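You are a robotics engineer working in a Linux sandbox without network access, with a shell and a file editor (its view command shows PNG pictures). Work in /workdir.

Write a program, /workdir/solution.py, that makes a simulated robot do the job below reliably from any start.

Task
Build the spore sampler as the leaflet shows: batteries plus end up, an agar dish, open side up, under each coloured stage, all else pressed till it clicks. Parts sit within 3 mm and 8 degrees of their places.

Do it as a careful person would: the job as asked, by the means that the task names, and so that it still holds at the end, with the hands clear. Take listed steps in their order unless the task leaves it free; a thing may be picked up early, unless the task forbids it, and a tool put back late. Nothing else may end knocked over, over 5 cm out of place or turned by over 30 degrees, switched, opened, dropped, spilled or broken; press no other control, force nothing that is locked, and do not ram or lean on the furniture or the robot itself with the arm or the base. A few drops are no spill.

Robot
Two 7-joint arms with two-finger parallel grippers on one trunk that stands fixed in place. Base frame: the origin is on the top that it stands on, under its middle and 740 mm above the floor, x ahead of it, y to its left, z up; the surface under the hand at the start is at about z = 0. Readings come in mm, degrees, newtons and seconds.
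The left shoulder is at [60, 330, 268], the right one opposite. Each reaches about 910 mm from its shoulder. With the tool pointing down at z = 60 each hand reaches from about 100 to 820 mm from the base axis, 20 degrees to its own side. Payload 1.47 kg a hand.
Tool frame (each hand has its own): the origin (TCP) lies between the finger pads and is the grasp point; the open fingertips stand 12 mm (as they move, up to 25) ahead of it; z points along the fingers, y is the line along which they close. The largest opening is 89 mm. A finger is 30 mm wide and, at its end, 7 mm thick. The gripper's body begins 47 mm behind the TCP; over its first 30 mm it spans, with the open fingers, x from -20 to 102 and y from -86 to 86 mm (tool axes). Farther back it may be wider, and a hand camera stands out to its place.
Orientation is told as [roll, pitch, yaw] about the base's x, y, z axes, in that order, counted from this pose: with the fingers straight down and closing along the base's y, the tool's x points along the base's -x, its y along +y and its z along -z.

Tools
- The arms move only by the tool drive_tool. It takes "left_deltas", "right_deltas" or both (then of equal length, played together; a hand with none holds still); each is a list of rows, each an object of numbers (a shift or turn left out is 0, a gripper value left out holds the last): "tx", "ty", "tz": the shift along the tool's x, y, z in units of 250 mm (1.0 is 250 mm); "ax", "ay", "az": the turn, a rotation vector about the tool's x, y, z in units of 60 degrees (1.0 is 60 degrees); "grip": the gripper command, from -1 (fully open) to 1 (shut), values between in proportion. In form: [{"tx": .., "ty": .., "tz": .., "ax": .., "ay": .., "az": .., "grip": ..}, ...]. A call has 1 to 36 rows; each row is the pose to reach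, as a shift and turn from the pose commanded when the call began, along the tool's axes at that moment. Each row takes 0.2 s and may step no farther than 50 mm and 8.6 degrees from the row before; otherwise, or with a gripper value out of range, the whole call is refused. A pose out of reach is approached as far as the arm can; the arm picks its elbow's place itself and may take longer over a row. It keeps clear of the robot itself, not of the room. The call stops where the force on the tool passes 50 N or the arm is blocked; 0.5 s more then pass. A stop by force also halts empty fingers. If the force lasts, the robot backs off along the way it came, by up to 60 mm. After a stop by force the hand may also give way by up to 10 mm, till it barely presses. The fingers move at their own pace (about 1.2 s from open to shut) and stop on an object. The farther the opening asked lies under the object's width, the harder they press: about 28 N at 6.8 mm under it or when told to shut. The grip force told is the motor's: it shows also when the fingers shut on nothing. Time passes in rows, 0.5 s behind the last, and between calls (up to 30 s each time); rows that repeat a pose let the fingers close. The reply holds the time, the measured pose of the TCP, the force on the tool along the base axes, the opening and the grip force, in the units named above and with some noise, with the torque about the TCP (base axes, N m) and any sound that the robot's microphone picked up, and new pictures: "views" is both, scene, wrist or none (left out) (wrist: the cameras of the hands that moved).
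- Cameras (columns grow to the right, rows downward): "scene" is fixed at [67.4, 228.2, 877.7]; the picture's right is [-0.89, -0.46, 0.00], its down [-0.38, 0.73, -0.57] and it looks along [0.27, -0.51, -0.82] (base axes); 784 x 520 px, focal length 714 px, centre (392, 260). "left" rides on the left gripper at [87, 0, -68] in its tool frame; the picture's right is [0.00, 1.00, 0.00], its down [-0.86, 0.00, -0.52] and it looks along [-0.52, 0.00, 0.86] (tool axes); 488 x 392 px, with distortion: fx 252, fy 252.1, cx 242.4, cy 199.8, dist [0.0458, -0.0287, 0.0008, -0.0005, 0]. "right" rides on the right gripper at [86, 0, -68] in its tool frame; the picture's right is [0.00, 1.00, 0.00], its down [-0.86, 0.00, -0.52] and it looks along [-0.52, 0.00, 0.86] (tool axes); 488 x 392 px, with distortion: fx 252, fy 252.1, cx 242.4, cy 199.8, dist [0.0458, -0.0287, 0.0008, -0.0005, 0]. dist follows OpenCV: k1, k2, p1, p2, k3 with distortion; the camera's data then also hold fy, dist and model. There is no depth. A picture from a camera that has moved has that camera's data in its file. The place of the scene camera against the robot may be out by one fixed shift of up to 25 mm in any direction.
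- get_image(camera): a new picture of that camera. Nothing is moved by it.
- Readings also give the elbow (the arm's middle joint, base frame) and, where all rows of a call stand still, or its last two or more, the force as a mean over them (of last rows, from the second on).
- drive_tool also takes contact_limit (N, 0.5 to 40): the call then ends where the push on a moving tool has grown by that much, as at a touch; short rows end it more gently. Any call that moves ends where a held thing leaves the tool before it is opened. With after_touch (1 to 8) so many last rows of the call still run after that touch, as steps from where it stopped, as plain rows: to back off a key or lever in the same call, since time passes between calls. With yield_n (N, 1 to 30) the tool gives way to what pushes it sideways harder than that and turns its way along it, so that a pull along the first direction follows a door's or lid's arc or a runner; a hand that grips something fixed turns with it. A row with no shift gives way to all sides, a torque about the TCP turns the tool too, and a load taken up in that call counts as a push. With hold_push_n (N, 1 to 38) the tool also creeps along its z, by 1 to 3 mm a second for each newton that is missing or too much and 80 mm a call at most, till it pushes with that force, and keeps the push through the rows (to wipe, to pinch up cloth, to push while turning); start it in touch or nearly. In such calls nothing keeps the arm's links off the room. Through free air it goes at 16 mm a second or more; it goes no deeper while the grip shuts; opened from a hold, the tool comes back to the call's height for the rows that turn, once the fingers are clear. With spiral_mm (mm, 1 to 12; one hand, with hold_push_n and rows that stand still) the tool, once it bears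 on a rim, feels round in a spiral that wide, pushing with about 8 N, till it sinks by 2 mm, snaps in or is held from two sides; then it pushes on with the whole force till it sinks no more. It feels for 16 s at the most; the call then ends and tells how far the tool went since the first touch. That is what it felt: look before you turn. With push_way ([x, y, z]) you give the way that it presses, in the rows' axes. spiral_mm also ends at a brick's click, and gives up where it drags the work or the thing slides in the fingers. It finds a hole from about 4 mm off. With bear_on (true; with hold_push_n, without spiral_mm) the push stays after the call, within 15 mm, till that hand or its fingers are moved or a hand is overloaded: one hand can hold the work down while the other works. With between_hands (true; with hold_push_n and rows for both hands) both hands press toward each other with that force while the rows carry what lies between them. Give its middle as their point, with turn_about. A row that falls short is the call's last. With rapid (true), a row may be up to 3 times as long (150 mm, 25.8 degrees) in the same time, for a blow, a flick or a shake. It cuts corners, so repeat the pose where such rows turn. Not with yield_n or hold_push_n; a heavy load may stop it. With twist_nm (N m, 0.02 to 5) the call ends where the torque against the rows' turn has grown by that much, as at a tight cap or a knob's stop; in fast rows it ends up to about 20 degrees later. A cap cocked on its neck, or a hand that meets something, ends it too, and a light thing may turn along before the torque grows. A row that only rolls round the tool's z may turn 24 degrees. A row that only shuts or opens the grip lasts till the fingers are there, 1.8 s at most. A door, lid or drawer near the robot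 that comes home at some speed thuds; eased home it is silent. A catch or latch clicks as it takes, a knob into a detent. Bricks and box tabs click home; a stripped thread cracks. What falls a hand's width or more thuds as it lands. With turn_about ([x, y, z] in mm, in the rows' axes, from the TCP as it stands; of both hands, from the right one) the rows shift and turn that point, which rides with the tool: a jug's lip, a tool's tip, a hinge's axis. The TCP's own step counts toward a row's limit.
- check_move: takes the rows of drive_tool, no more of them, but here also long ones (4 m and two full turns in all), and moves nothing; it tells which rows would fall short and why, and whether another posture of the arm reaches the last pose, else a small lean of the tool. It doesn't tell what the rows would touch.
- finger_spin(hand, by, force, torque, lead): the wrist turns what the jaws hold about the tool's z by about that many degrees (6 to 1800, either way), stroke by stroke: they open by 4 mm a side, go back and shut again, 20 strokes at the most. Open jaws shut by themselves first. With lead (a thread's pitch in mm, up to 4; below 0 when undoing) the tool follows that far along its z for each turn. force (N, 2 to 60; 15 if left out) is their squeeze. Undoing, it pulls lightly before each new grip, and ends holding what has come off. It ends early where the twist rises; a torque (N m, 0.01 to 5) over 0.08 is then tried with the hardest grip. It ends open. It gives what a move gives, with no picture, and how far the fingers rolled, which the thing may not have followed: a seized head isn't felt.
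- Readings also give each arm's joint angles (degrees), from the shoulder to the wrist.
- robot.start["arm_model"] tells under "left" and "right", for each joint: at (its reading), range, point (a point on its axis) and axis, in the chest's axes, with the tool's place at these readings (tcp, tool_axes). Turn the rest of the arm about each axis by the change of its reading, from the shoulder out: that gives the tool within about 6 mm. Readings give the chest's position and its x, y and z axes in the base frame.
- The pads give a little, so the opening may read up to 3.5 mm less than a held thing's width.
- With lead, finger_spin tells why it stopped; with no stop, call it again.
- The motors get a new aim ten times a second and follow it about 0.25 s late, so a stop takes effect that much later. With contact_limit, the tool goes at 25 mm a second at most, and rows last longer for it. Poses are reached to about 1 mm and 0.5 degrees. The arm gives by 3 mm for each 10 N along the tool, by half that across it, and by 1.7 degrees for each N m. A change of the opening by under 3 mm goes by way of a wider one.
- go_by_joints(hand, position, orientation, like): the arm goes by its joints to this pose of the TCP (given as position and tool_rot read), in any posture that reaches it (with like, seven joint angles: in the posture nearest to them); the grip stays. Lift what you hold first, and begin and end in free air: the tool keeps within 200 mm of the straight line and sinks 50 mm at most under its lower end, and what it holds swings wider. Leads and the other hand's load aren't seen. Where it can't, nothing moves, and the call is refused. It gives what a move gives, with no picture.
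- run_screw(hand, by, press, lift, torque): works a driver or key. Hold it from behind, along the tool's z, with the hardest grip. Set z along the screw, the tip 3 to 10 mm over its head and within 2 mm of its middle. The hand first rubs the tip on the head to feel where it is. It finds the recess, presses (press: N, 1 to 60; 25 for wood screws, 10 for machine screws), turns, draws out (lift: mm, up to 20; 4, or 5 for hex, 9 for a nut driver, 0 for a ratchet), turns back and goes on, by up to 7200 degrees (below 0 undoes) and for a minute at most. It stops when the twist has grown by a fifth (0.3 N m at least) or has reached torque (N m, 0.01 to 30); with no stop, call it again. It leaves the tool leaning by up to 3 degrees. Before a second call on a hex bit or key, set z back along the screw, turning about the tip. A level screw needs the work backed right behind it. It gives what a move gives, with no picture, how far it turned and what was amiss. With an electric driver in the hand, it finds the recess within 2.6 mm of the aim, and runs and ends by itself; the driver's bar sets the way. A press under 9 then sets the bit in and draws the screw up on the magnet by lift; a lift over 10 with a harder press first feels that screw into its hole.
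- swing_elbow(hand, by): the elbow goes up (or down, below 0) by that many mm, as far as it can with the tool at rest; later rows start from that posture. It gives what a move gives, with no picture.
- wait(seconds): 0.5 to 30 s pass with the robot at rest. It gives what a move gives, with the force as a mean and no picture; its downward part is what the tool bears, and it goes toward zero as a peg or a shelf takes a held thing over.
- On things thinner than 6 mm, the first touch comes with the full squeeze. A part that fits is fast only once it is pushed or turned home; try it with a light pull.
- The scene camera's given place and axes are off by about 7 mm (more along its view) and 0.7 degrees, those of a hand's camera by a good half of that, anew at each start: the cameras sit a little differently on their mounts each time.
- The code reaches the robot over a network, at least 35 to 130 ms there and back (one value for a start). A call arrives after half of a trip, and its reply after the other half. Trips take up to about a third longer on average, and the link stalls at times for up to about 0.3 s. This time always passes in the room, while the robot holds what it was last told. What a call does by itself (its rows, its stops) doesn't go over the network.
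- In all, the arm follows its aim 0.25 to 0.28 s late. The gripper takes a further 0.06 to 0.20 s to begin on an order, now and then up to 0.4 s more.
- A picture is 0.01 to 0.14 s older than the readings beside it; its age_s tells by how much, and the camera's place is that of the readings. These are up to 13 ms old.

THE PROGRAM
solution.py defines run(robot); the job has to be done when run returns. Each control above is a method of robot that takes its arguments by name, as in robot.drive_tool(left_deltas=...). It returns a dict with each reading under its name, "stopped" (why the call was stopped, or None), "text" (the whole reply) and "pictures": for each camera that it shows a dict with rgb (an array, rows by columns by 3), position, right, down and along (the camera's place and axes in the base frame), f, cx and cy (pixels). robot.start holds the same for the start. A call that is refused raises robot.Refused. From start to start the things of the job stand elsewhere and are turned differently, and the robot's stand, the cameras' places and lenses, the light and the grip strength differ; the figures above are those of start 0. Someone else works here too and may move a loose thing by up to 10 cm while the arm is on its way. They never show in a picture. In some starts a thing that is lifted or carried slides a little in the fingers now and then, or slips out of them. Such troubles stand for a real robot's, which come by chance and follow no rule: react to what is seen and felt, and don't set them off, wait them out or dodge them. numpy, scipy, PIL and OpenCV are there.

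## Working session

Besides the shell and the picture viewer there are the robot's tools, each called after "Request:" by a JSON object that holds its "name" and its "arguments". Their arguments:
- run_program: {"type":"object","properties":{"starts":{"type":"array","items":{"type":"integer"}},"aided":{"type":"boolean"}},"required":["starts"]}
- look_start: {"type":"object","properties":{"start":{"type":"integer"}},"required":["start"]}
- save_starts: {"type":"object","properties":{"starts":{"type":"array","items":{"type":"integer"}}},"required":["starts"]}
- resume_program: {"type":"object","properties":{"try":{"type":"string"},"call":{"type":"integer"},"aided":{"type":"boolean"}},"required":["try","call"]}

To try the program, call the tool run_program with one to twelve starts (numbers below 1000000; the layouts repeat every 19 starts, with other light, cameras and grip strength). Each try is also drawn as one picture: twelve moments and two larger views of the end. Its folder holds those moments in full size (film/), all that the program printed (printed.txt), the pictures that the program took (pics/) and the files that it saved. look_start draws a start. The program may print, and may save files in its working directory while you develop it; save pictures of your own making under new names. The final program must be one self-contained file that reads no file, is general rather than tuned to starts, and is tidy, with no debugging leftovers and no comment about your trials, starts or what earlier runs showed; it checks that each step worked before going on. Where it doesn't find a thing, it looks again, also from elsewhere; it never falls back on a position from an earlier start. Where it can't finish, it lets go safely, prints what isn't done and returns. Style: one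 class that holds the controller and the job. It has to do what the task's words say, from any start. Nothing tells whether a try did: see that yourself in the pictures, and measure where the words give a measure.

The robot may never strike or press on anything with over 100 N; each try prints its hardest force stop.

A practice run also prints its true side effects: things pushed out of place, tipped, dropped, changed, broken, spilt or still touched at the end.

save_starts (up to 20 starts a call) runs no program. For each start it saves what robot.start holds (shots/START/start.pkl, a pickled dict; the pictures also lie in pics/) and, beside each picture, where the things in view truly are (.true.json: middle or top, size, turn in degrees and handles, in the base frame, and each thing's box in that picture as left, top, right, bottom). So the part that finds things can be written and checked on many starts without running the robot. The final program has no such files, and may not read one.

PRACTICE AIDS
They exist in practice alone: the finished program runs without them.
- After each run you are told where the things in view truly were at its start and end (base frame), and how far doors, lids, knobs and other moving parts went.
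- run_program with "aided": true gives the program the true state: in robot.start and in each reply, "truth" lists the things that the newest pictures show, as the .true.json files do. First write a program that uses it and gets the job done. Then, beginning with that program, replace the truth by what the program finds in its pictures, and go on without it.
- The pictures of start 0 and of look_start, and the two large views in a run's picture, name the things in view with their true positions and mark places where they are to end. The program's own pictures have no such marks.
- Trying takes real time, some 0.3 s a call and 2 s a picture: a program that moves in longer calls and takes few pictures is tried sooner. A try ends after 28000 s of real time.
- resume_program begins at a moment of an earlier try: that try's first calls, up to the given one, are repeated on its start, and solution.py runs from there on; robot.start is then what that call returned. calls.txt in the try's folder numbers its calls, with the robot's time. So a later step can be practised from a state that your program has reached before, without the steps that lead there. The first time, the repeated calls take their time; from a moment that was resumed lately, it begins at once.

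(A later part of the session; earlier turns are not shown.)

```bash
cd /workdir && cat src/10_head.py src/15_geom.py src/17_shapes.py src/18_kit.py src/20_motion.py
```

```text
"""Builds the spore sampler of the leaflet with a two-armed robot.

The hand cameras map the table and are calibrated on the sampler's base. Each part
is then located by fitting its edges, gripped, measured in the fingers, lowered on
its seat by touch and checked. Lengths are in mm, angles in degrees, forces in N.
"""
from collections import Counter
from itertools import product
from types import SimpleNamespace as Record

import cv2
import numpy as np
from scipy.spatial.transform import Rotation

# ---------------------------------------------------------------------- the robot
HANDS = ("left", "right")
OTHER = {"left": "right", "right": "left"}
SIDE = {"left": 1, "right": -1}
UP = np.array([0.0, 0.0, 1.0])
TOOL_DOWN = np.diag([-1.0, 1.0, -1.0])
FULL_OPENING = 88.8
CAMERA_PLACE = np.array([87.0, 0.0, -68.0])
CAMERA_PITCH = 31.2
CAMERA_AXIS = np.array([-0.518, 0.0, 0.855])
PARK = np.array([-40.0, 760.0, 380.0])
STAND = [  # x, y, half length, half width, rounding, bottom, top
    (0, 0, 0, 0, 50, 0, 60), (-10, 0, 85, 20, 7, 55, 102), (-15, 0, 15, 0, 24, 95, 900),
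    (60, 330, 0, 0, 63, 0, 20), (60, -330, 0, 0, 63, 0, 20),
    (60, 330, 0, 0, 57, 0, 320), (60, -330, 0, 0, 57, 0, 320)]


def unit(v):
    v = np.asarray(v, float)
    return v / (np.linalg.norm(v, axis=-1, keepdims=True) + 1e-12)


def turn(axis, degrees):
    """Rotation matrices about a unit axis, for one angle or an array of them."""
    x, y, z = axis
    k = np.array([[0, -z, y], [z, 0, -x], [-y, x, 0]], float)
    a = np.radians(degrees)[..., None, None]
    return np.eye(3) + np.sin(a) * k + (1 - np.cos(a)) * (k @ k)


def spin(vector):
    """Rotation matrix of a rotation vector in degrees."""
    return turn(unit(vector), np.linalg.norm(vector))


def turn_between(a, b):
    """Rotation vector, in degrees, that takes the axes a to the axes b."""
    return Rotation.from_matrix(b @ np.swapaxes(a, -1, -2)).as_rotvec(degrees=True)


def angle(a, b):
    return np.degrees(np.arccos(np.clip(np.sum(unit(a) * unit(b), -1), -1, 1)))


def heading(v):
    return np.degrees(np.arctan2(v[..., 1], v[..., 0]))


def swing(a, b):
    """The smallest rotation that takes the direction a to the direction b."""
    axis = np.cross(a, b)
    return turn(unit(axis) if np.linalg.norm(axis) > 1e-9 else (0, 1, 0), angle(a, b))


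def tool_axes(yaw, pitch=0.0):
    return turn(UP, yaw) @ turn((0, 1, 0), pitch) @ TOOL_DOWN


def park_pose(hand):
    return PARK * (1, SIDE[hand], 1), tool_axes(SIDE[hand] * 180)


def fingertip(opening):
    """How far the fingertips stand ahead of the TCP: they swing on 55 mm links."""
    return np.sqrt(55 ** 2 - (opening / 2 - 8.9) ** 2) - 30.0


def block(x, y, a, b, r, bottom, top, yaw=0.0, lean=0.0):
    """An obstacle: a rectangle of half sizes a, b, grown by r; it may lean along x."""
    return np.array([[x, y, a, b, r, bottom, top, np.radians(yaw), lean]], float)


def gaps(points, blocks):
    """Distance of each point to the nearest of the blocks; negative inside one."""
    x, y, a, b, r, bottom, top, yaw, lean = blocks.T.astype(np.float32)
    p = np.asarray(points, np.float32)
    z = p[..., 2:3]
    dx, dy = p[..., 0:1] - x - lean * z, p[..., 1:2] - y
    u = np.abs(dx * np.cos(yaw) + dy * np.sin(yaw)) - a
    v = np.abs(dy * np.cos(yaw) - dx * np.sin(yaw)) - b
    side = np.sqrt(np.maximum(u, 0) ** 2 + np.maximum(v, 0) ** 2) + np.minimum(np.maximum(u, v), 0) - r
    height = np.maximum(z - top, bottom - z)
    outside = np.sqrt(np.maximum(side, 0) ** 2 + np.maximum(height, 0) ** 2)
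    return (outside + np.minimum(np.maximum(side, height), 0)).min(-1, initial=999)


def grown(blocks, by):
    return blocks + (0, 0, 0, 0, by, 0, by, 0, 0)


def hoop(r, z, x=0.0, y=0.0):
    """Points along a level circle, each followed by its tangent."""
    a = np.linspace(0, 2 * np.pi, int(np.clip(2 * r, 12, 36)), endpoint=False)
    return np.c_[x + r * np.cos(a), y + r * np.sin(a), z + 0 * a, -np.sin(a), np.cos(a), 0 * a]


def stroke(a, b):
    """Points along a straight edge, each followed by its tangent."""
    along = np.subtract(b, a)
    length = np.sqrt(along @ along)
    count = min(max(int(length / 4), 2), 24)
    points = a + np.outer(np.arange(count) + 0.5, along / count)
    return np.hstack([points, np.tile(along / length, (count, 1))])


def outline(a, b, z, x=0.0):
    corners = [(x + a, b, z), (x - a, b, z), (x - a, -b, z), (x + a, -b, z)]
    return np.vstack([stroke(corners[i - 1], corners[i]) for i in range(4)])


def patch(xs, ys, zs):
    return np.stack(np.meshgrid(xs, ys, zs), -1).reshape(-1, 3).astype(float)


def turned(name, section, **more):
    """A round part from its section: radius, height and the colour that begins there."""
    corners = np.array([row[:2] for row in section], float)
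    inside = np.zeros((400, 160), np.uint8)
    cv2.fillPoly(inside, [np.rint(4 * corners + (0, 32)).astype(np.int32)], 1)
    field = (cv2.distanceTransform(1 - inside, cv2.DIST_L2, 3)
             - cv2.distanceTransform(inside, cv2.DIST_L2, 3)) / 4

    def distance(p):
        rows = (4 * p[..., 2] + 32.5).astype(int).clip(0, 399)
        return field[rows, np.minimum(4 * np.hypot(p[..., 0], p[..., 1]) + 0.5, 159).astype(int)]

    paint, walls = {}, []
    for a, b, row in zip(corners, corners[1:], section):
        if b[1] - a[1] > 3:
            walls.append((a, b))
        for r, z in stroke(a, b)[::2, :2] if len(row) > 2 else ():
            paint[row[2]] = np.vstack([paint.get(row[2], np.zeros((0, 3))), hoop(r, z)[::3, :3]])
    radius, height = corners.max(0)
    edges = np.vstack([hoop(r, z) for r, z in corners if r > 0])
    return Record(**dict(name=name, edges=edges, hull=edges[:, :3], walls=walls, paint=paint,
                         distance=distance, height=height, top=height, radius=radius, tiers=[]) | more)


def boxy(name, a, b, height, bevel=(0, 0), **more):
    """A box of half sizes a and b."""
    solid = block(0, 0, a, b, 0, 0, height)
    posts = [stroke((x, y, 0), (x, y, height)) for x in (-a, a) for y in (-b, b)]
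    edges = np.vstack([outline(a, b, 0.5), outline(a - bevel[0], b - bevel[1], height), *posts])
    return Record(**dict(name=name, edges=edges, hull=patch((-a, a), (-b, b), (0, height)), walls=[],
                         paint={}, distance=lambda p: gaps(p, solid), height=height, top=height,
                         radius=0, tiers=[]) | more)


def thing_at(shape, place, axes):
    """A thing with the middle of its foot at this place."""
    return Record(shape=shape, place=np.array(place, float), axes=axes, tag=object(),
                  hand=None, seated=False, inspected=False)


def middle(thing):
    return thing.place + thing.axes[:, 2] * thing.shape.height / 2


def tilt(thing):
    return angle(thing.axes[:, 2], UP)


def blocks_of(thing):
    """Upright blocks that enclose a thing."""
    shape, axes = thing.shape, thing.axes
    if shape.tiers and tilt(thing) < 5:
        z = thing.place[2]
        return np.vstack([block(*(thing.place + x * axes[:, 0])[:2], a, b, r, z, z + top, heading(axes[:, 0]))
                          for x, a, b, r, top in shape.tiers])
    yaw = heading(axes[:, 2 if shape.radius else np.abs(axes[2]).argmin()])
    points = (thing.place + shape.hull @ axes.T) @ turn(UP, yaw)
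    low, high = points.min(0), points.max(0)
    half = (high - low)[:2] / 2
    r = min(shape.radius * abs(axes[2, 2]), *half)
    return block(*(turn(UP, yaw) @ (low + high))[:2] / 2, *(half - r), r, low[2], high[2], yaw)


def finger_boxes(opening):
    """The corners of the fingers' ends, shanks and links, in the tool's axes."""
    tip, y = fingertip(opening), opening / 2
    steps = [(0, 7, 0), (0, 9, 12), (0, 16, 42), (-10, 46, 72)]
    levels = [patch((-15.5, 15.5), (y + inner, y + outer), tip - back) for inner, outer, back in steps]
    boxes = [np.vstack(pair) for pair in zip(levels, levels[1:])]
    return boxes + [box * (1, -1, 1) for box in boxes]


def hand_balls(opening):
    """Balls that enclose the hand at this opening: x, y, z in the tool's axes, and radius."""
    tip, y = fingertip(opening), opening / 2
    knuckle = (0, np.interp(opening, (0, 26, 56, 89), (42, 54, 66, 76)),
               np.interp(opening, (0, 26, 56, 89), (-42, -43, -52, -66)))
    rods = [((-14, y + 1, tip - 1), (14, y + 1, tip - 1), 1, 5),
            ((-14, y + 6, tip - 1), (14, y + 6, tip - 1), 1, 5),
            ((-11, y + 4, tip - 10), (11, y + 4, tip - 10), 4, 3),
            ((-8, y + 7, tip - 22), (8, y + 7, tip - 22), 7.5, 2),
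            ((-8, y + 8, tip - 36), (8, y + 8, tip - 36), 8.5, 2),
            ((0, y + 17, tip - 48), knuckle, 12, 3), (knuckle, (0, 42, -95), 12, 3),
            ((0, 12, -67), (0, 36, -67), 22, 2), ((0, 16, -108), (0, 16, -108), 36, 1)]
    rods += [(np.multiply(a, (1, -1, 1)), np.multiply(b, (1, -1, 1)), r, n) for a, b, r, n in rods]
    rods += [((-39, 0, -92), (-39, 0, -110), 21, 2), ((91, 0, -80), (50, 0, -112), 23, 3),
             ((0, 0, -150), (0, 0, -270), 43, 4)]
    return np.vstack([np.c_[np.linspace(a, b, n), np.full(n, r)] for a, b, r, n in rods])


def changed(thing, **fields):
    return Record(**vars(thing) | fields)


# ---------------------------------------------------------------------- the kit
COLOURS = {  # hue, its tolerance, least and most saturation, least and most brightness
    "purple": (295, 45, 0.3, 1, 0.1, 1), "blue": (218, 18, 0.5, 1, 0.1, 1),
    "green": (115, 42, 0.4, 1, 0.1, 1), "yellow": (51, 12, 0.55, 1, 0.2, 1),
    "red": (2, 13, 0.55, 1, 0.15, 1), "orange": (20, 7, 0.58, 1, 0.2, 1),
    "amber": (33, 7, 0.66, 1, 0.2, 1), "moss": (110, 55, 0.15, 0.8, 0.05, 0.6),
    "warm": (31, 10, 0.2, 1, 0.2, 1), "wood": (35, 10, 0.24, 0.66, 0.25, 1), "grey": (0, 180, 0, 0.33, 0.25, 1),
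    "black": (0, 180, 0, 0.4, 0, 0.45), "dyed": (215, 175, 0.45, 1, 0.1, 1)}
STAGES = ("purple", "blue", "green", "yellow", "red")

# sign: what a thing is sought by: a colour, and the height and half sizes of its clearest outline.
SHAPES = {
    colour: turned(
        colour + " stage",
        [(0, 19, colour), (24.8, 19), (24.8, 0.3), (27.9, 0.7, colour), (27.9, 21.8, colour),
         (24.2, 22.3), (24.2, 26.3), (21, 26.3), (20.6, 22.4, colour), (0, 22.4)],
        sign=(colour, 22, 28, 28), tiers=[(0, 0, 0, 28, 22), (0, 0, 0, 24.5, 26.8)],
        grips=[(56, 4, 22)], lead=5, clicks=True, top=22.4)
    for colour in STAGES}
SHAPES.update(
    dish=turned(
        "agar dish",
        [(0, 0, "grey"), (19.4, 0), (19.6, 15), (17.9, 15), (18, 8.7, "warm"), (0, 8.7)],
        sign=("amber", 15, 19, 19), grips=[(39, 7, 15), (39, 2.5, 15)], lead=5, clicks=False),
    cap=turned(
        "dust cap",
        [(0, 12, "orange"), (10.4, 12), (10.4, 0.3), (13.4, 0.6, "orange"), (13.3, 15.7, "orange"),
         (0, 15.7)],
        sign=("orange", 16, 13.4, 13.4), grips=[(27, 3.5, 16)], lead=12, clicks=True),
    battery=turned(
        "battery",
        [(0, 0.8), (12.8, 0.8, "moss"), (12.9, 33.8), (12.8, 47.6, "grey"), (3.5, 48), (3.4, 49.8),
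         (0, 49.8)],
        sign=("grey", 48, 12.8, 12.8), grips=[(26, 40, 47.6), (26, 12, 47.6)], lead=35, clicks=False),
    meter=turned(
        "flow meter",
        [(0, 1.2), (4.7, 1.2, "black"), (4.9, 13.2), (9.3, 13.2, "black"), (9.3, 23),
         (9.2, 67.6, "black"), (9.2, 74.8, "black"), (0, 74.8)],
        sign=("black", 75, 9.2, 9.2), grips=[(18.6, 50, 75), (18.6, 28, 75)], lead=13, clicks=True),
    cone=turned(
        "inlet cone",
        [(7.3, 25, "grey"), (24.8, 10), (24.8, 0), (27.9, 0), (27.9, 11.9, "grey"), (9.9, 26.9),
         (9.7, 39.6), (7.3, 40)],
        sign=("grey", 12, 28, 28), tiers=[(0, 0, 0, r, top) for r, top in
                                           ((28, 16), (23, 21), (17, 27), (10, 40))],
        grips=[(20, 28.3, 40), (56, 2.5, 12)], lead=5, clicks=True),
    cover=boxy(
        "battery cover", 21.4, 38.5, 21.2, bevel=(0.1, 0.65), sign=("black", 22, 21.8, 38.6),
        grips=[(43, 4, 21.6), (77, 4, 21.6)], lead=5, clicks=True,
        paint={"black": patch((-18, 0, 18), np.linspace(-35, 35, 6), (0, 21.6))}))
BASE = boxy(
    "base", 100, 50, 46, sign=("grey", 50, 22.5, 22.5),
    tiers=[(0, 100, 50, 0, 46), (66, 18, 35, 0, 50.5), (-5, 0, 0, 24.5, 51)],
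    edges=np.vstack([outline(100, 50, 46.2), hoop(13.5, 45.4, 66, 16), hoop(13.5, 45.4, 66, -16),
                     hoop(5.35, 45.4, -74)]),
    paint={"grey": patch(np.linspace(-92, 40, 9), (-42, -30, 30, 42), 46)})
BOARD = boxy("board", 170, 317, 9, edges=outline(170, 317, 9))
LEAFLET = boxy("leaflet", 0.5, 210, 297, paint={"near busy": patch(-1, np.arange(-200, 201, 10), (20, 50, 80, 110))})

# The leaflet's steps: the part, and the place of its foot in the base's axes.
STEPS = [("battery", (66, 16, 12)), ("battery", (66, -16, 12)), ("cover", (66, 0, 46)),
         *[(kind, (-5, 0, 46 + 22 * i)) for i, colour in enumerate(STAGES) for kind in ("dish", colour)],
         ("cone", (-5, 0, 156)), ("cap", (-5, 0, 184.3)), ("meter", (-74, 0, 33))]
COUNTS = Counter(kind for kind, _ in STEPS)
CELL, MAP_CORNER, MAP_SIZE = 3.0, (-30.0, -900.0), (260, 600)
MAP_SPOTS = MAP_CORNER + CELL * np.stack(np.meshgrid(*map(np.arange, MAP_SIZE)), -1)
SURE = 0.4
RANGE = 330


def cell_of(points):
    """Column and row on the table's maps."""
    return np.rint((points[..., :2] - MAP_CORNER) / CELL).astype(int).T.tolist()


HOVER, CRUISE, RELEASE, PINCH = 80, 98, 9, 6
ATTEMPTS = 12
ROUND = ((-100, 0), (100, 0), (35, 25), (-155, 30), (-35, 0), (155, 0))
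LEANS = ((15, 5), (30, 10), (30, 0), (45, 10), (45, 0), (45, -4), (60, 0), (60, 10),
         (70, 10), (88, 10))


class SporeSampler:
    """The controller and the job."""

    def __init__(self, robot):
        self.robot = robot
        self.state = robot.start
        self.chest = np.array(robot.start["chest position"], float)
        self.arms = {hand: self.arm_model(hand) for hand in HANDS}
        self.parked = {hand: self.arm_blocks(hand, self.inverse(hand, *park_pose(hand))[0]) for hand in HANDS}
        self.aim = {hand: self.pose(hand) for hand in HANDS}
        self.mount = {hand: np.zeros(6) for hand in HANDS}
        self.held = dict.fromkeys(HANDS)
        self.clicks = self.unclicked = self.undone = 0
        self.fixtures = np.vstack([block(*row) for row in STAND])
        self.cloths = self.fixtures[:0]
        self.board = self.base = self.seat = None
        self.parts, self.failures, self.phantoms = [], [], []
        self.active = None

    # ------------------------------------------------------------------ kinematics
    def arm_model(self, hand):
        """The arm's joints in the base frame, with all of them at zero."""
        model = self.robot.start["arm_model"][hand]
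        points = np.array(model["point"] + [model["tcp"]], float) + self.chest
        axes = np.vstack([unit(model["axis"]), model["tool_axes"]])
        for i, reading in enumerate(model["at"]):
            back = turn(axes[i], -reading)
            points[i + 1:] = points[i] + (points[i + 1:] - points[i]) @ back.T
            axes[i + 1:] = axes[i + 1:] @ back.T
        return Record(shoulder=points[0], links=np.diff(points, axis=0), axes=axes[:7],
                      tool=axes[7:].T, limits=np.array(model["range"], float))

    def forward(self, hand, q):
        """Joint points (the TCP last), joint axes and tool axes for rows of angles."""
        arm = self.arms[hand]
        axes, points = [], [np.tile(arm.shoulder, (len(q), 1))]
        frame = np.tile(np.eye(3), (len(q), 1, 1))
        for i in range(7):
            axes.append(frame @ arm.axes[i])
            frame = frame @ turn(arm.axes[i], q[:, i])
            points.append(points[-1] + frame @ arm.links[i])
        return np.stack(points, 1), np.stack(axes, 1), frame @ arm.tool

    def inverse(self, hand, positions, axes):
        """Elbow-up joint angles for tool poses, and how far each keeps from a limit."""
        arm = self.arms[hand]
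        positions, axes = np.reshape(positions, (-1, 3)), np.reshape(axes, (-1, 3, 3))
        out = positions - 200 * axes[:, :, 2] - arm.shoulder
        bearing = np.degrees(np.arctan2(out[:, 1], out[:, 0]))
        yaw = np.degrees(np.arctan2(-axes[:, 0, 1], axes[:, 1, 1]))
        q = np.tile([0.0, 0, 0, 110, 0, 70, 0], (len(out), 1))
        q[:, 0], q[:, 6] = bearing * arm.axes[0, 2], (bearing - yaw + 180) * arm.axes[6, 2]
        moved = [0, 1, 3, 4, 5, 6]
        for _ in range(16):
            points, joints, tool = self.forward(hand, q)
            miss = np.hstack([positions - points[:, 7], 200 * np.radians(turn_between(tool, axes))])
            if np.abs(miss).max() < 0.1:
                break
            j = np.dstack([np.cross(joints, points[:, 7:] - points[:, :7]), 200 * joints])[:, moved]
            step = np.linalg.solve(j @ j.transpose(0, 2, 1) + 60 * np.eye(6), j @ miss[..., None])
            step = np.degrees(step[..., 0])
            q[:, moved] += step * np.minimum(1, 25 / np.abs(step).max(1, keepdims=True).clip(1e-9))
        q[:, [0, 4, 6]] = (q[:, [0, 4, 6]] + 180) % 360 - 180
        room = np.minimum(q - arm.limits[:, 0], arm.limits[:, 1] - q).min(1)
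        room = np.minimum(room, np.minimum(q[:, 3] - 24, np.abs(q[:, 5]) - 4))
        return q, np.where(np.abs(miss).max(1) < 0.5, room, -99)

    # ------------------------------------------------------------------ readings
    def pose(self, hand):
        axes = Rotation.from_euler("xyz", self.state[hand + "_tool_rot"], degrees=True).as_matrix()
        return np.array(self.state[hand + "_position"], float), axes @ TOOL_DOWN

    def joints(self, hand):
        return np.array(self.state[hand + "_joint angles"], float)

    def opening(self, hand):
        return self.state[hand + "_gripper_width"]

    def force(self, hand):
        return np.array(self.state[hand + "_wrist_force"], float)

    def listen(self, reply):
        """Keep count of the joints that are yet to click, or have come undone."""
        heard = str(reply.get("heard"))
        self.clicks += heard.count("snap")
        self.unclicked = max(self.unclicked + heard.count("pop") - heard.count("snap"), 0)
        return reply

    def take(self, reply):
        self.state = self.listen(reply)
        return reply["stopped"]

    # ------------------------------------------------------------------ moves
    def drive(self, hand, position, axes=None, pace=40.0, opening=None, rest=0, **options):
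        """A straight move of the tool, pace mm to a row. Returns why it stopped, if it did."""
        start, frame = self.aim[hand]
        axes = frame if axes is None else axes
        shift, twist = (position - start) @ frame, turn_between(frame, axes) @ frame
        count = int(np.ceil(max(np.linalg.norm(shift) / pace, np.linalg.norm(twist) / 7, 1)))
        count = min(count, 36 - rest)
        rows = []
        for i in [*range(1, count + 1)] + [count] * rest:
            values = np.r_[shift / 250, twist / 60] * i / count
            rows.append(dict(zip(("tx", "ty", "tz", "ax", "ay", "az"), values.tolist())))
            if opening is not None:
                rows[-1]["grip"] = float(np.clip(1 - 2 * opening / FULL_OPENING, -1, 1))
        stopped = self.take(self.robot.drive_tool(**{hand + "_deltas": rows}, **options))
        short = np.linalg.norm(self.pose(hand)[0] - position) > 12
        self.aim[hand] = self.pose(hand) if stopped or short else (np.array(position, float), axes)
        return stopped or ("fell short" if short else None)

    def shift(self, hand, by, **options):
        return self.drive(hand, self.aim[hand][0] + by, **options)

    def set_opening(self, hand, opening):
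        return self.shift(hand, 0, opening=opening)

    def rise(self, hand, level):
        """Lift the empty hand to this height, also if it first loses touch with something."""
        goal = np.r_[self.aim[hand][0][:2], level]
        if self.drive(hand, goal, pace=15):
            self.drive(hand, goal, pace=15)

    def step(self, hand, position, axes):
        """A short move by the joints, which strays less to the side than rows do."""
        return self.go(hand, position, axes, self.joints(hand))

    def go(self, hand, position, axes, q):
        """A straight move of the joints. Returns why it failed, if it did.

        It is made in legs that bow so little that the arm picks no way of its own.
        """
        a, between, b = self.forward(hand, np.linspace(self.joints(hand), q, 3))[0][:, 7]
        bow = between - (a + b) / 2
        legs = 1 + int(np.sqrt(max(np.linalg.norm(bow) / 150, -bow[2] / 35)))
        stops = np.linspace(self.joints(hand), q, legs + 1)[1:]
        points, _, frames = self.forward(hand, stops)
        points[-1, 7], frames[-1] = position, axes
        for point, frame, like in zip(points[:, 7], frames, stops):
            angles = Rotation.from_matrix(frame @ TOOL_DOWN).as_euler("xyz", degrees=True)
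            try:
                stopped = self.take(self.robot.go_by_joints(
                    hand=hand, position=point.tolist(), orientation=angles.tolist(), like=like.tolist()))
            except self.robot.Refused as refusal:
                return str(refusal)
            self.aim[hand] = self.pose(hand) if stopped else (point, frame)
            if stopped:
                return stopped
        return None
```

```bash
cd /workdir && cat src/30_vision.py src/35_find.py
```

```text
    # ------------------------------------------------------------------ pictures
    def view_of(self, hand, picture):
        """A picture freed of distortion, with the state of the hand that took it."""
        lens = np.array([[picture["f"], 0, picture["cx"]],
                         [0, picture.get("fy", picture["f"]), picture["cy"]], [0, 0, 1]], float)
        rgb = np.asarray(picture["rgb"], np.uint8)
        maps = cv2.initUndistortRectifyMap(lens, np.array(picture.get("dist", [0] * 5), float),
                                           None, lens, rgb.shape[1::-1], cv2.CV_32FC1)
        u, _, v = np.linalg.svd(np.array([picture[k] for k in ("right", "down", "along")], float).T)
        held = self.held[hand] and self.in_room(hand)
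        return Record(rgb=cv2.remap(rgb, *maps, cv2.INTER_CUBIC, borderMode=cv2.BORDER_REPLICATE),
                      lens=lens, place=np.array(picture["position"], float), axes=u @ v, hand=hand,
                      tool=self.pose(hand), opening=self.opening(hand), held=held, layers={})

    def snap(self, hand):
        return self.view_of(hand, self.listen(self.robot.get_image(camera=hand))["pictures"][hand])

    def camera(self, view):
        mount = self.mount[view.hand]
        return view.place + view.axes @ mount[:3], view.axes @ spin(mount[3:])

    def project(self, view, points):
        """Pixels and depths of points."""
        eye, axes = self.camera(view)
        p = (points - eye) @ (view.lens @ axes.T).T
        return p[..., :2] / np.maximum(p[..., 2:], 1), p[..., 2]

    def layer(self, view, name):
        """A map of the picture: where it is free of the hand, its edges, or one colour."""
        if name not in view.layers:
            make = dict(free=self.free_map, edges=self.edge_map, contours=self.contours).get(name)
            view.layers[name] = make(view) if make else self.colour_map(view, name)
        return view.layers[name]

    def free_map(self, view):
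        free = np.zeros(view.rgb.shape[:2], np.uint8)
        free[7:-7, 7:-7] = 1
        position, axes = view.tool
        lumps = [position + box @ axes.T for box in finger_boxes(view.opening)]
        if view.held:
            lumps.append(view.held.place + view.held.shape.hull @ view.held.axes.T)
        for lump in lumps:
            hull = cv2.convexHull(self.project(view, lump)[0].clip(-3000, 3000).astype(np.int32))
            cv2.fillConvexPoly(free, hull, 0)
            cv2.polylines(free, [hull], True, 0, 8 if self.mount[view.hand].any() else 36)
        return free

    @staticmethod
    def edge_map(view):
        """Each pixel's edge direction at twice its angle, longer for a clearer edge."""
        image = cv2.GaussianBlur(np.sqrt(view.rgb.astype(np.float32) + 10) * 20, None, 0.7)
        gx, gy = (cv2.Sobel(image, -1, i, 1 - i, scale=0.125) for i in (1, 0))
        xx, yy, xy = (cv2.transform(p, np.ones((1, 3))) for p in (gx * gx, gy * gy, gx * gy))
        return cv2.GaussianBlur(np.dstack([xx - yy, 2 * xy]) / (xx + yy + 30)[..., None], None, 0.7)

    def contours(self, view):
        """The pixels on sharp edges, and for each a pixel farther along its edge."""
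        image = cv2.GaussianBlur((np.sqrt(view.rgb + 10.0) * 15.5).astype(np.uint8), None, 0.7)
        rows, columns = np.nonzero(cv2.Canny(image, 12, 24, L2gradient=True) & self.layer(view, "free"))
        across = np.arctan2(*self.layer(view, "edges")[rows, columns, ::-1].T) / 2
        pixels = np.c_[columns, rows, np.ones(len(rows))]
        return np.stack([pixels, pixels + np.c_[-np.sin(across), np.cos(across), 0 * across]])

    def colour_map(self, view, name):
        if name == "busy":
            return (np.linalg.norm(self.layer(view, "edges"), axis=2) > 0.4).astype(np.uint8)
        if name.startswith("near "):
            return cv2.dilate(self.layer(view, name[5:]), np.ones((11, 11)))
        if "hsv" not in view.layers:
            view.layers["hsv"] = cv2.split(cv2.cvtColor(view.rgb, cv2.COLOR_RGB2HSV_FULL))
        hue, saturation, value = view.layers["hsv"]
        middle_hue, tolerance, *limits = COLOURS[name]
        near = np.abs((np.arange(256) * 360 / 256 - middle_hue + 180) % 360 - 180) <= tolerance
        least_s, most_s, least_v, most_v = (int(255 * limit) for limit in limits)
        return (near[hue] & (saturation >= least_s) & (saturation <= most_s)
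                & (value >= least_v) & (value <= most_v)).astype(np.uint8)

    @staticmethod
    def pick(image, pixels):
        """The map's values at these pixels; those of its border for pixels beyond it."""
        at = (pixels + 0.5).astype(int)
        return image[at[..., 1].clip(0, image.shape[0] - 1), at[..., 0].clip(0, image.shape[1] - 1)]

    # ------------------------------------------------------------------ edge fitting
    def in_sight(self, view, thing, points, grazing, screens=None):
        """Which points of a thing, given in its own axes, neither it nor a screen hides."""
        rays = unit((self.camera(view)[0] - thing.place) @ thing.axes - points)
        steps = np.array([1.5, 3, 5, 8, 12, 17, 23, 30, 40, 55])
        depth = thing.shape.distance(points[:, None] + rays[:, None] * steps[:, None])
        seen = (depth > np.minimum(grazing * steps, 1) - 0.4).all(1)
        if screens is not None and len(screens):
            probes = points[seen, None] + rays[seen, None] * np.arange(4, 200, 14)[:, None]
            seen[seen] = gaps(thing.place + probes @ thing.axes.T, screens).min(1) > 0
        return seen

    def edges_seen(self, view, thing, screens=None):
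        """The edges that a thing shows in a view: points, pixels and normals in the picture."""
        eye = (self.camera(view)[0] - thing.place) @ thing.axes
        rims = [thing.shape.edges[:0]]
        for (r0, z0), (r1, z1) in thing.shape.walls:
            cosine = (r0 + (r1 - r0) / (z1 - z0) * (eye[2] - z0)) / (np.hypot(*eye[:2]) + 1e-9)
            for side in (-1, 1) if abs(cosine) < 0.95 else ():
                a = np.arctan2(eye[1], eye[0]) + side * np.arccos(cosine)
                out = np.array([np.cos(a), np.sin(a), 0])
                rims.append(stroke(r0 * out + z0 * UP, r1 * out + z1 * UP))
        edges = np.vstack([thing.shape.edges, *rims])
        grazing = np.where(np.arange(len(edges)) < len(thing.shape.edges), 0.06, 0)[:, None]
        edges = edges[self.in_sight(view, thing, edges[:, :3], grazing, screens)]
        points = thing.place + edges[:, :3] @ thing.axes.T
        pixels, depth = self.project(view, points)
        ahead = self.project(view, points + edges[:, 3:] @ thing.axes.T)[0] - pixels
        good = (np.linalg.norm(ahead, axis=1) * depth > 0.35 * view.lens[0, 0]) & (depth > 20)
        return points[good], pixels[good], unit(ahead[good, ::-1] * (1, -1))

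    @staticmethod
    def edge_offsets(view, pixels, normals, reach):
        """How far along its normal the clearest near edge lies from each pixel, and its weight."""
        steps = np.arange(-reach - 1.5, reach + 1.6, 0.5)
        across = pixels[:, None] + steps[:, None] * normals[:, None]
        strip = sum(cv2.remap(view.rgb, (across + side * normals[:, None, ::-1] * (1, -1))
                              .astype(np.float32), None, cv2.INTER_CUBIC).astype(np.float32)
                    for side in (-1, 0, 1)) / 3
        slope = np.sqrt(((strip[:, 2:] - strip[:, :-2]) ** 2).mean(2))
        before, here, after = slope[:, :-2], slope[:, 1:-1], slope[:, 2:]
        merit = (here >= before) * (here > after) * np.sqrt(here)
        merit *= np.exp(-(steps[2:-2] / reach) ** 2)
        at = np.arange(len(pixels)), merit.argmax(1)
        bend = np.minimum(before[at] - 2 * here[at] + after[at], -1e-6)
        offsets = steps[2:-2][at[1]] + np.clip(0.25 * (before[at] - after[at]) / bend, -0.3, 0.3)
        return offsets, (merit[at] > 0) * np.clip(here[at] / 8 - 0.3, 0, 1)

    def fit(self, thing, views, slack, reaches=(4, 3, 2, 1.5), frame=np.eye(3), calibrate=False):
        """A copy of the thing, moved till its edges lie on those of the pictures.

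        slack tells how far it may be off along and about the frame's axes. With
        calibrate, the mount of the camera that took the views is fitted as well.
        """
        thing = Record(**vars(thing))
        screens = self.screens(thing)
        stiffness = 1 / np.r_[slack, [6, 6, 6, 1, 1, 1] if calibrate else []].clip(1e-3) ** 2
        moved = np.r_[np.zeros(6), self.mount[views[0].hand] if calibrate else []]
        for reach in reaches:
            rows, offsets, weights = [np.zeros((0, len(moved)))], [[]], [[]]
            pivot = middle(thing)
            for view in views:
                points, pixels, normals = self.edges_seen(view, thing, screens)
                usable = self.usable(view, thing, pixels)
                if not usable.any():
                    continue
                points, pixels, normals = points[usable], pixels[usable], normals[usable]
                eye, axes = self.camera(view)
                pull = np.c_[normals, -(normals * pixels).sum(1)] @ view.lens @ axes.T
                pull /= ((points - eye) @ axes[:, 2])[:, None]
                columns = [pull @ frame, np.radians(np.cross(points - pivot, pull)) @ frame]
                if calibrate:
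                    columns += [-pull @ axes, -np.radians(np.cross(points - eye, pull)) @ axes]
                offset, weight = self.edge_offsets(view, pixels, normals, reach)
                rows, offsets, weights = rows + [np.hstack(columns)], offsets + [offset], weights + [weight]
            rows, offsets, weights = np.vstack(rows), np.hstack(offsets), np.hstack(weights)
            step, misses = np.zeros(len(moved)), 0.3 * offsets
            for _ in range(4):
                weighted = rows.T * weights / (1 + (3.5 * misses / reach) ** 2)
                step = np.linalg.solve(weighted @ rows + np.diag(stiffness),
                                       weighted @ offsets - stiffness * moved)
                misses = offsets - rows @ step
            moved += step
            twist = spin(frame @ step[3:6])
            thing.place = pivot + frame @ step[:3] + twist @ (thing.place - pivot)
            thing.axes = twist @ thing.axes
            if calibrate:
                self.mount[views[0].hand] = moved[6:].copy()
        thing.match = (weights * (np.abs(misses) < 0.7)).sum() / max(len(misses), 20)
        return thing

    def usable(self, view, thing, pixels):
        """Which of a thing's pixels lie in the picture, and not behind the hand."""
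        if thing.hand == view.hand:
            return ((pixels > 7) & (pixels < np.array(view.rgb.shape[1::-1]) - 8)).all(-1)
        return self.pick(self.layer(view, "free"), pixels) > 0

    # ------------------------------------------------------------------ finding things
    def screens(self, thing):
        """The blocks of the other things near one, which may hide it."""
        near = [blocks_of(other) for other in [self.base, *self.parts]
                if other and other.tag is not thing.tag and not thing.hand
                and np.linalg.norm((other.place - thing.place)[:2]) < 150]
        return grown(np.vstack(near), -1) if near else None

    def overhead(self, views, colour, level):
        """Maps of one level: the share of the views that show the colour there, and their count."""
        total = 0
        for view in views:
            eye, axes = self.camera(view)
            cells = np.c_[CELL * np.eye(3)[:, :2], np.r_[MAP_CORNER, level] - eye]
            free = self.layer(view, "free")
            both = cv2.warpPerspective(
                np.dstack([self.layer(view, colour) & free, free]), view.lens @ axes.T @ cells,
                MAP_SIZE, flags=cv2.WARP_INVERSE_MAP | cv2.INTER_NEAREST)
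            near = cv2.circle(np.zeros(both.shape[:2], np.uint8), cell_of(eye), int(RANGE / CELL), 1, -1)
            total = total + both * near[..., None]
        shown, count = cv2.split(total.astype(np.float32))
        return shown / (count + 0.3), count

    def votes(self, views, level, distance):
        """A map of one level: how much edge lies at this distance round each spot, facing it."""
        total = np.zeros(MAP_SIZE[::-1], np.float32)
        for view in views:
            eye, axes = self.camera(view)
            rays = self.layer(view, "contours") @ np.linalg.inv(view.lens).T @ axes.T
            here, ahead = rays[..., :2] * (level - eye[2]) / np.minimum(rays[..., 2:], -1e-3)
            near = np.hypot(*here.T) < RANGE
            here, along = here[near] + eye[:2], (ahead - here)[near]
            for side in (-distance, distance):
                at = np.array(cell_of(here + unit(along[:, ::-1]) * (side, -side)))
                inside = ((at >= 0) & (at < np.c_[list(MAP_SIZE)])).all(0)
                np.add.at(total, tuple(at[::-1, inside]), np.hypot(*along[inside].T).clip(0, 2.5))
        return cv2.GaussianBlur(total, None, 0.9)

    def spots(self, views, colour, level, radii):
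        """The likeliest places of an outline of these half sizes, with this colour within."""
        share, seen = self.overhead(views, colour, level)
        votes = {radius: self.votes(views, level, radius) for radius in radii}
        merit = np.sqrt(votes[radii[0]] * votes[radii[1]]) / (seen + 1.5)
        merit -= cv2.GaussianBlur(merit, None, 4)
        merit *= 0.1 + cv2.GaussianBlur(share, None, 0.5 * min(radii) / CELL)
        peaks = (merit == cv2.dilate(merit, np.ones((9, 9)))) & (merit > 0)
        return MAP_SPOTS[peaks][np.argsort(-merit[peaks])[:200]]

    @staticmethod
    def clear_of(spots, level, blocks):
        return spots[gaps(np.c_[spots, np.full(len(spots), level)], blocks) > 3]

    def best_views(self, views, point, count):
        """The nearest views that show the point."""
        seen = [(self.project(view, point), view) for view in views]
        seen = [(depth * (1 + (np.linalg.norm(pixel - view.lens[:2, 2]) / 260) ** 4), i)
                for i, ((pixel, depth), view) in enumerate(seen)
                if depth > 50 and self.pick(self.layer(view, "free"), pixel)]
        return [views[i] for _, i in sorted(seen)[:count]]

    def likeness(self, thing, views, shifts=np.zeros((1, 3))):
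        """How well the pictures show the thing's edges and colours, for each shift of it."""
        sums = np.zeros((4, len(shifts)))
        screens = self.screens(thing)
        for view in views:
            points, _, normals = self.edges_seen(view, thing, screens)
            doubled = np.c_[normals[:, 0] ** 2 - normals[:, 1] ** 2, 2 * normals.prod(1)]
            at = self.project(view, points + shifts[:, None])[0]
            usable = self.usable(view, thing, at)
            agreement = (self.pick(self.layer(view, "edges"), at) * doubled).sum(-1)
            sums[:2] += (agreement * usable).sum(1), usable.sum(1)
            for colour, points in thing.shape.paint.items():
                points = points[self.in_sight(view, thing, points, 0.15, screens)]
                at = self.project(view, thing.place + points @ thing.axes.T + shifts[:, None])[0]
                usable = self.usable(view, thing, at)
                sums[2:] += (self.pick(self.layer(view, colour), at) * usable).sum(1), usable.sum(1)
        likeness = sums[0] / (sums[1] + 10) * (sums[2] + 2) / (sums[3] + 4)
        return likeness, likeness * np.sqrt(sums[1]) * (1 if thing.axes[2, 2] > 0.7 else 0.87)

    @staticmethod
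    def stances(shape):
        """The ways that a thing may be turned where it rests: the usual ones, then the others."""
        def ways(lean, step, axis=(0, 1, 0), end=360):
            return list(turn(UP, np.arange(0, end, step)) @ turn(axis, lean))

        if shape is BASE:
            return [ways(0, 4)]
        if not shape.radius:
            return [ways(0, 9, end=180) + ways(14, 12) + ways(10, 12, (1, 0, 0)),
                    ways(90, 9, end=180) + ways(90, 9, (1, 0, 0), 180)]
        return [ways(0, 360) + ways(180, 360) + ways(18, 60),
                ways(90, 15) + ways(123, 20) * (shape is SHAPES["cone"]),
                ways(38, 30) + ways(62, 24) + ways(155, 45)]

    def search(self, shape, spot, views, floor, effort):
        """The best account of the pictures by a thing of this shape near the spot."""
        views = self.best_views(views, np.r_[spot[:2], floor + shape.height / 2], 1 if shape is BASE else 4)
        shifts = patch(*[np.arange(-12, 13, 3)] * 2, 0)
        slack = [9, 9, 15, 0, 0, 5] if shape is BASE else [4, 4, 3, 8, 8, 8]
        best = None
        for stances in self.stances(shape)[:effort] if views else ():
            guesses = []
            for axes in stances:
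                place = spot[:2] - axes[:2, 2] * shape.height / 2
                guess = thing_at(shape, np.r_[place, floor - (shape.hull @ axes[2]).min()], axes)
                evidence = self.likeness(guess, views, shifts)[1]
                guess.place += shifts[evidence.argmax()]
                guesses.append((evidence.max(), guess))
            for _, guess in sorted(guesses, key=lambda pair: -pair[0])[:3]:
                found = self.judged(self.fit(guess, views, slack, (5, 3, 2, 1.5)), views)
                best = found if not best or found.evidence > best.evidence else best
            if best.likeness > SURE:
                break
        return best

    def judged(self, thing, views):
        thing.likeness, thing.evidence = (score[0] for score in self.likeness(thing, views))
        return thing

    def ground(self, point):
        """The height of what a loose thing at this point would rest on."""
        under = [blocks_of(thing)[0] for thing in (self.board, self.base) if thing]
        return max([row[6] for row in under if gaps(np.r_[point[:2], row[6]], row[None]) <= 0.01] + [0])

    def taken(self, shape):
        """Where a missing part of this shape can't be."""
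        known = [part for part in self.parts if not part.seated or part.shape is shape]
        return np.vstack([self.fixtures, *map(blocks_of, known)])

    def find_base(self, views):
        """The base, sought by its steel ring."""
        colour, level, *radii = BASE.sign
        for spot in self.clear_of(self.spots(views, colour, level + 7, radii), 5, self.fixtures)[:12]:
            base = self.search(BASE, spot, views, 0, 1)
            if base and base.likeness > 0.5:
                return base
        return None

    def find_fixtures(self, views):
        """Map the board with its block, the leaflet behind it and the cloths."""
        wood = self.overhead(views, "wood", 9)[0]
        inner, outer = (cv2.blur(wood, (int(340 / CELL) + k, int(634 / CELL) + k)) for k in (0, 10))
        at = np.unravel_index((inner - 0.9 * outer).argmax(), wood.shape)
        self.board = self.fit(thing_at(BOARD, np.r_[MAP_SPOTS[at], 0], np.eye(3)), views,
                              [20, 20, 0, 0, 0, 3], (12, 8, 4, 2))
        place, axes = self.board.place, self.board.axes
        leaflet = thing_at(LEAFLET, place + axes @ (173.5, 0, 8), axes @ turn((0, 1, 0), 30.6))
        shifts = patch(np.arange(-6, 19, 3), np.arange(-150, 151, 3), 0)
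        leaflet.place += shifts[self.likeness(leaflet, views, shifts)[1].argmax()]
        leaflet = self.fit(leaflet, views, [5, 5, 0, 0, 0, 3], (8, 5, 3, 2))
        yaw = np.degrees(np.arctan2(-leaflet.axes[0, 1], leaflet.axes[1, 1]))
        x, y, _ = leaflet.place + turn(UP, yaw) @ (-3, 0, 0)
        self.fixtures = np.vstack([
            *[block(*row) for row in STAND], block(x + 90, y, 90, 210, 2, 0, 268, yaw, 0.59),
            block(*(place + axes @ (-98, -10, 0))[:2], 19, 19, 0, 0, 26)])
        cloth = cv2.blur(self.overhead(views, "dyed", 25)[0], (5, 5)) > 0.45
        depth = cv2.distanceTransform(cloth.astype(np.uint8), cv2.DIST_L2, 3) * CELL
        cores = (depth > 42) & (gaps(np.dstack([MAP_SPOTS, depth * 0 + 25]), self.fixtures) > 0)
        cores[np.arange(len(cores)) % 5 > 0] = cores[:, np.arange(cores.shape[1]) % 5 > 0] = False
        self.cloths = np.vstack([self.fixtures[:0], *[
            block(*spot, 0, 0, r - 4, 0, 55) for spot, r in zip(MAP_SPOTS[cores], depth[cores])]])

    def missing(self):
        """How many parts of each kind are at no known place."""
        known = self.parts + [part for part in self.held.values() if part]
        return COUNTS - Counter(kind for kind in SHAPES for part in known if part.shape is SHAPES[kind])

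    def leads(self, kind, views, effort):
        """Spots where a missing part of this kind may be, each with the height that it would rest at."""
        shape, count = SHAPES[kind], self.missing()[kind] + effort
        colour, level, *radii = shape.sign
        lying = next(iter(shape.paint)), shape.radius or radii[0], (shape.radius or radii[1], shape.height / 2)
        taken, deck = self.taken(shape), self.base.place[2] + BASE.height
        leads = [] if self.seat is None else [(self.seat, self.seat[2])]
        for colour, level, radii in [(colour, level, radii), lying][:effort]:
            spots = self.spots(views, colour, level + 4.5, radii)
            spots = self.clear_of(spots, 10, np.vstack([taken, blocks_of(self.base)]))
            leads += [(spot, self.ground(spot)) for spot in spots[:count]]
            if self.seat is not None:
                spots = self.clear_of(self.spots(views, colour, deck + level, radii), deck + 5, taken)
                leads += [(spot, deck) for spot in spots[:count] if self.ground(spot) > deck - 1]
        return leads

    def find_parts(self, views):
        """Add the missing parts, as far as the pictures show them."""
        for effort in 1, 3:
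            for kind, wanted in self.missing().items():
                shape, found = SHAPES[kind], []
                for spot, floor in self.leads(kind, views, effort):
                    if sum(part.likeness > SURE + 0.1 * (effort > 1) for part in found) < wanted:
                        found += filter(None, [self.search(shape, spot, views, floor, effort)])
                for part in sorted(found, key=lambda part: -part.likeness):
                    sure = part.likeness > SURE and part.match > SURE and tilt(part) < 25
                    likely = effort > 1 and min(part.likeness, part.match) > 0.3 and not any(
                        other.shape is shape and np.linalg.norm(middle(other) - middle(part)) < 15
                        for other in self.phantoms)
                    if kind in self.missing() and (sure or likely) and gaps(middle(part), self.taken(shape)) > 3:
                        self.parts.append(self.settled(part))

    def settled(self, part):
        """The part, set level on the ground if it is nearly so."""
        ground, rims = self.ground(part.place), part.place + part.shape.hull @ part.axes.T
        astride = len({self.ground(point) for point in rims[::max(1, len(rims) // 30)]}) > 1
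        if tilt(part) < (4 if astride else 12) and abs(part.place[2] - ground) < 5:
            return changed(part, place=np.r_[middle(part)[:2], ground], axes=turn(UP, heading(part.axes[:, 0])))
        if part.shape.radius:
            return changed(part, axes=turn(UP, heading(part.axes[:, 2])) @ turn((0, 1, 0), tilt(part)))
        return part

    def forget(self, part):
        self.parts = [other for other in self.parts if other.tag is not part.tag]

    def remember(self, part):
        self.forget(part)
        self.parts.append(part)
```

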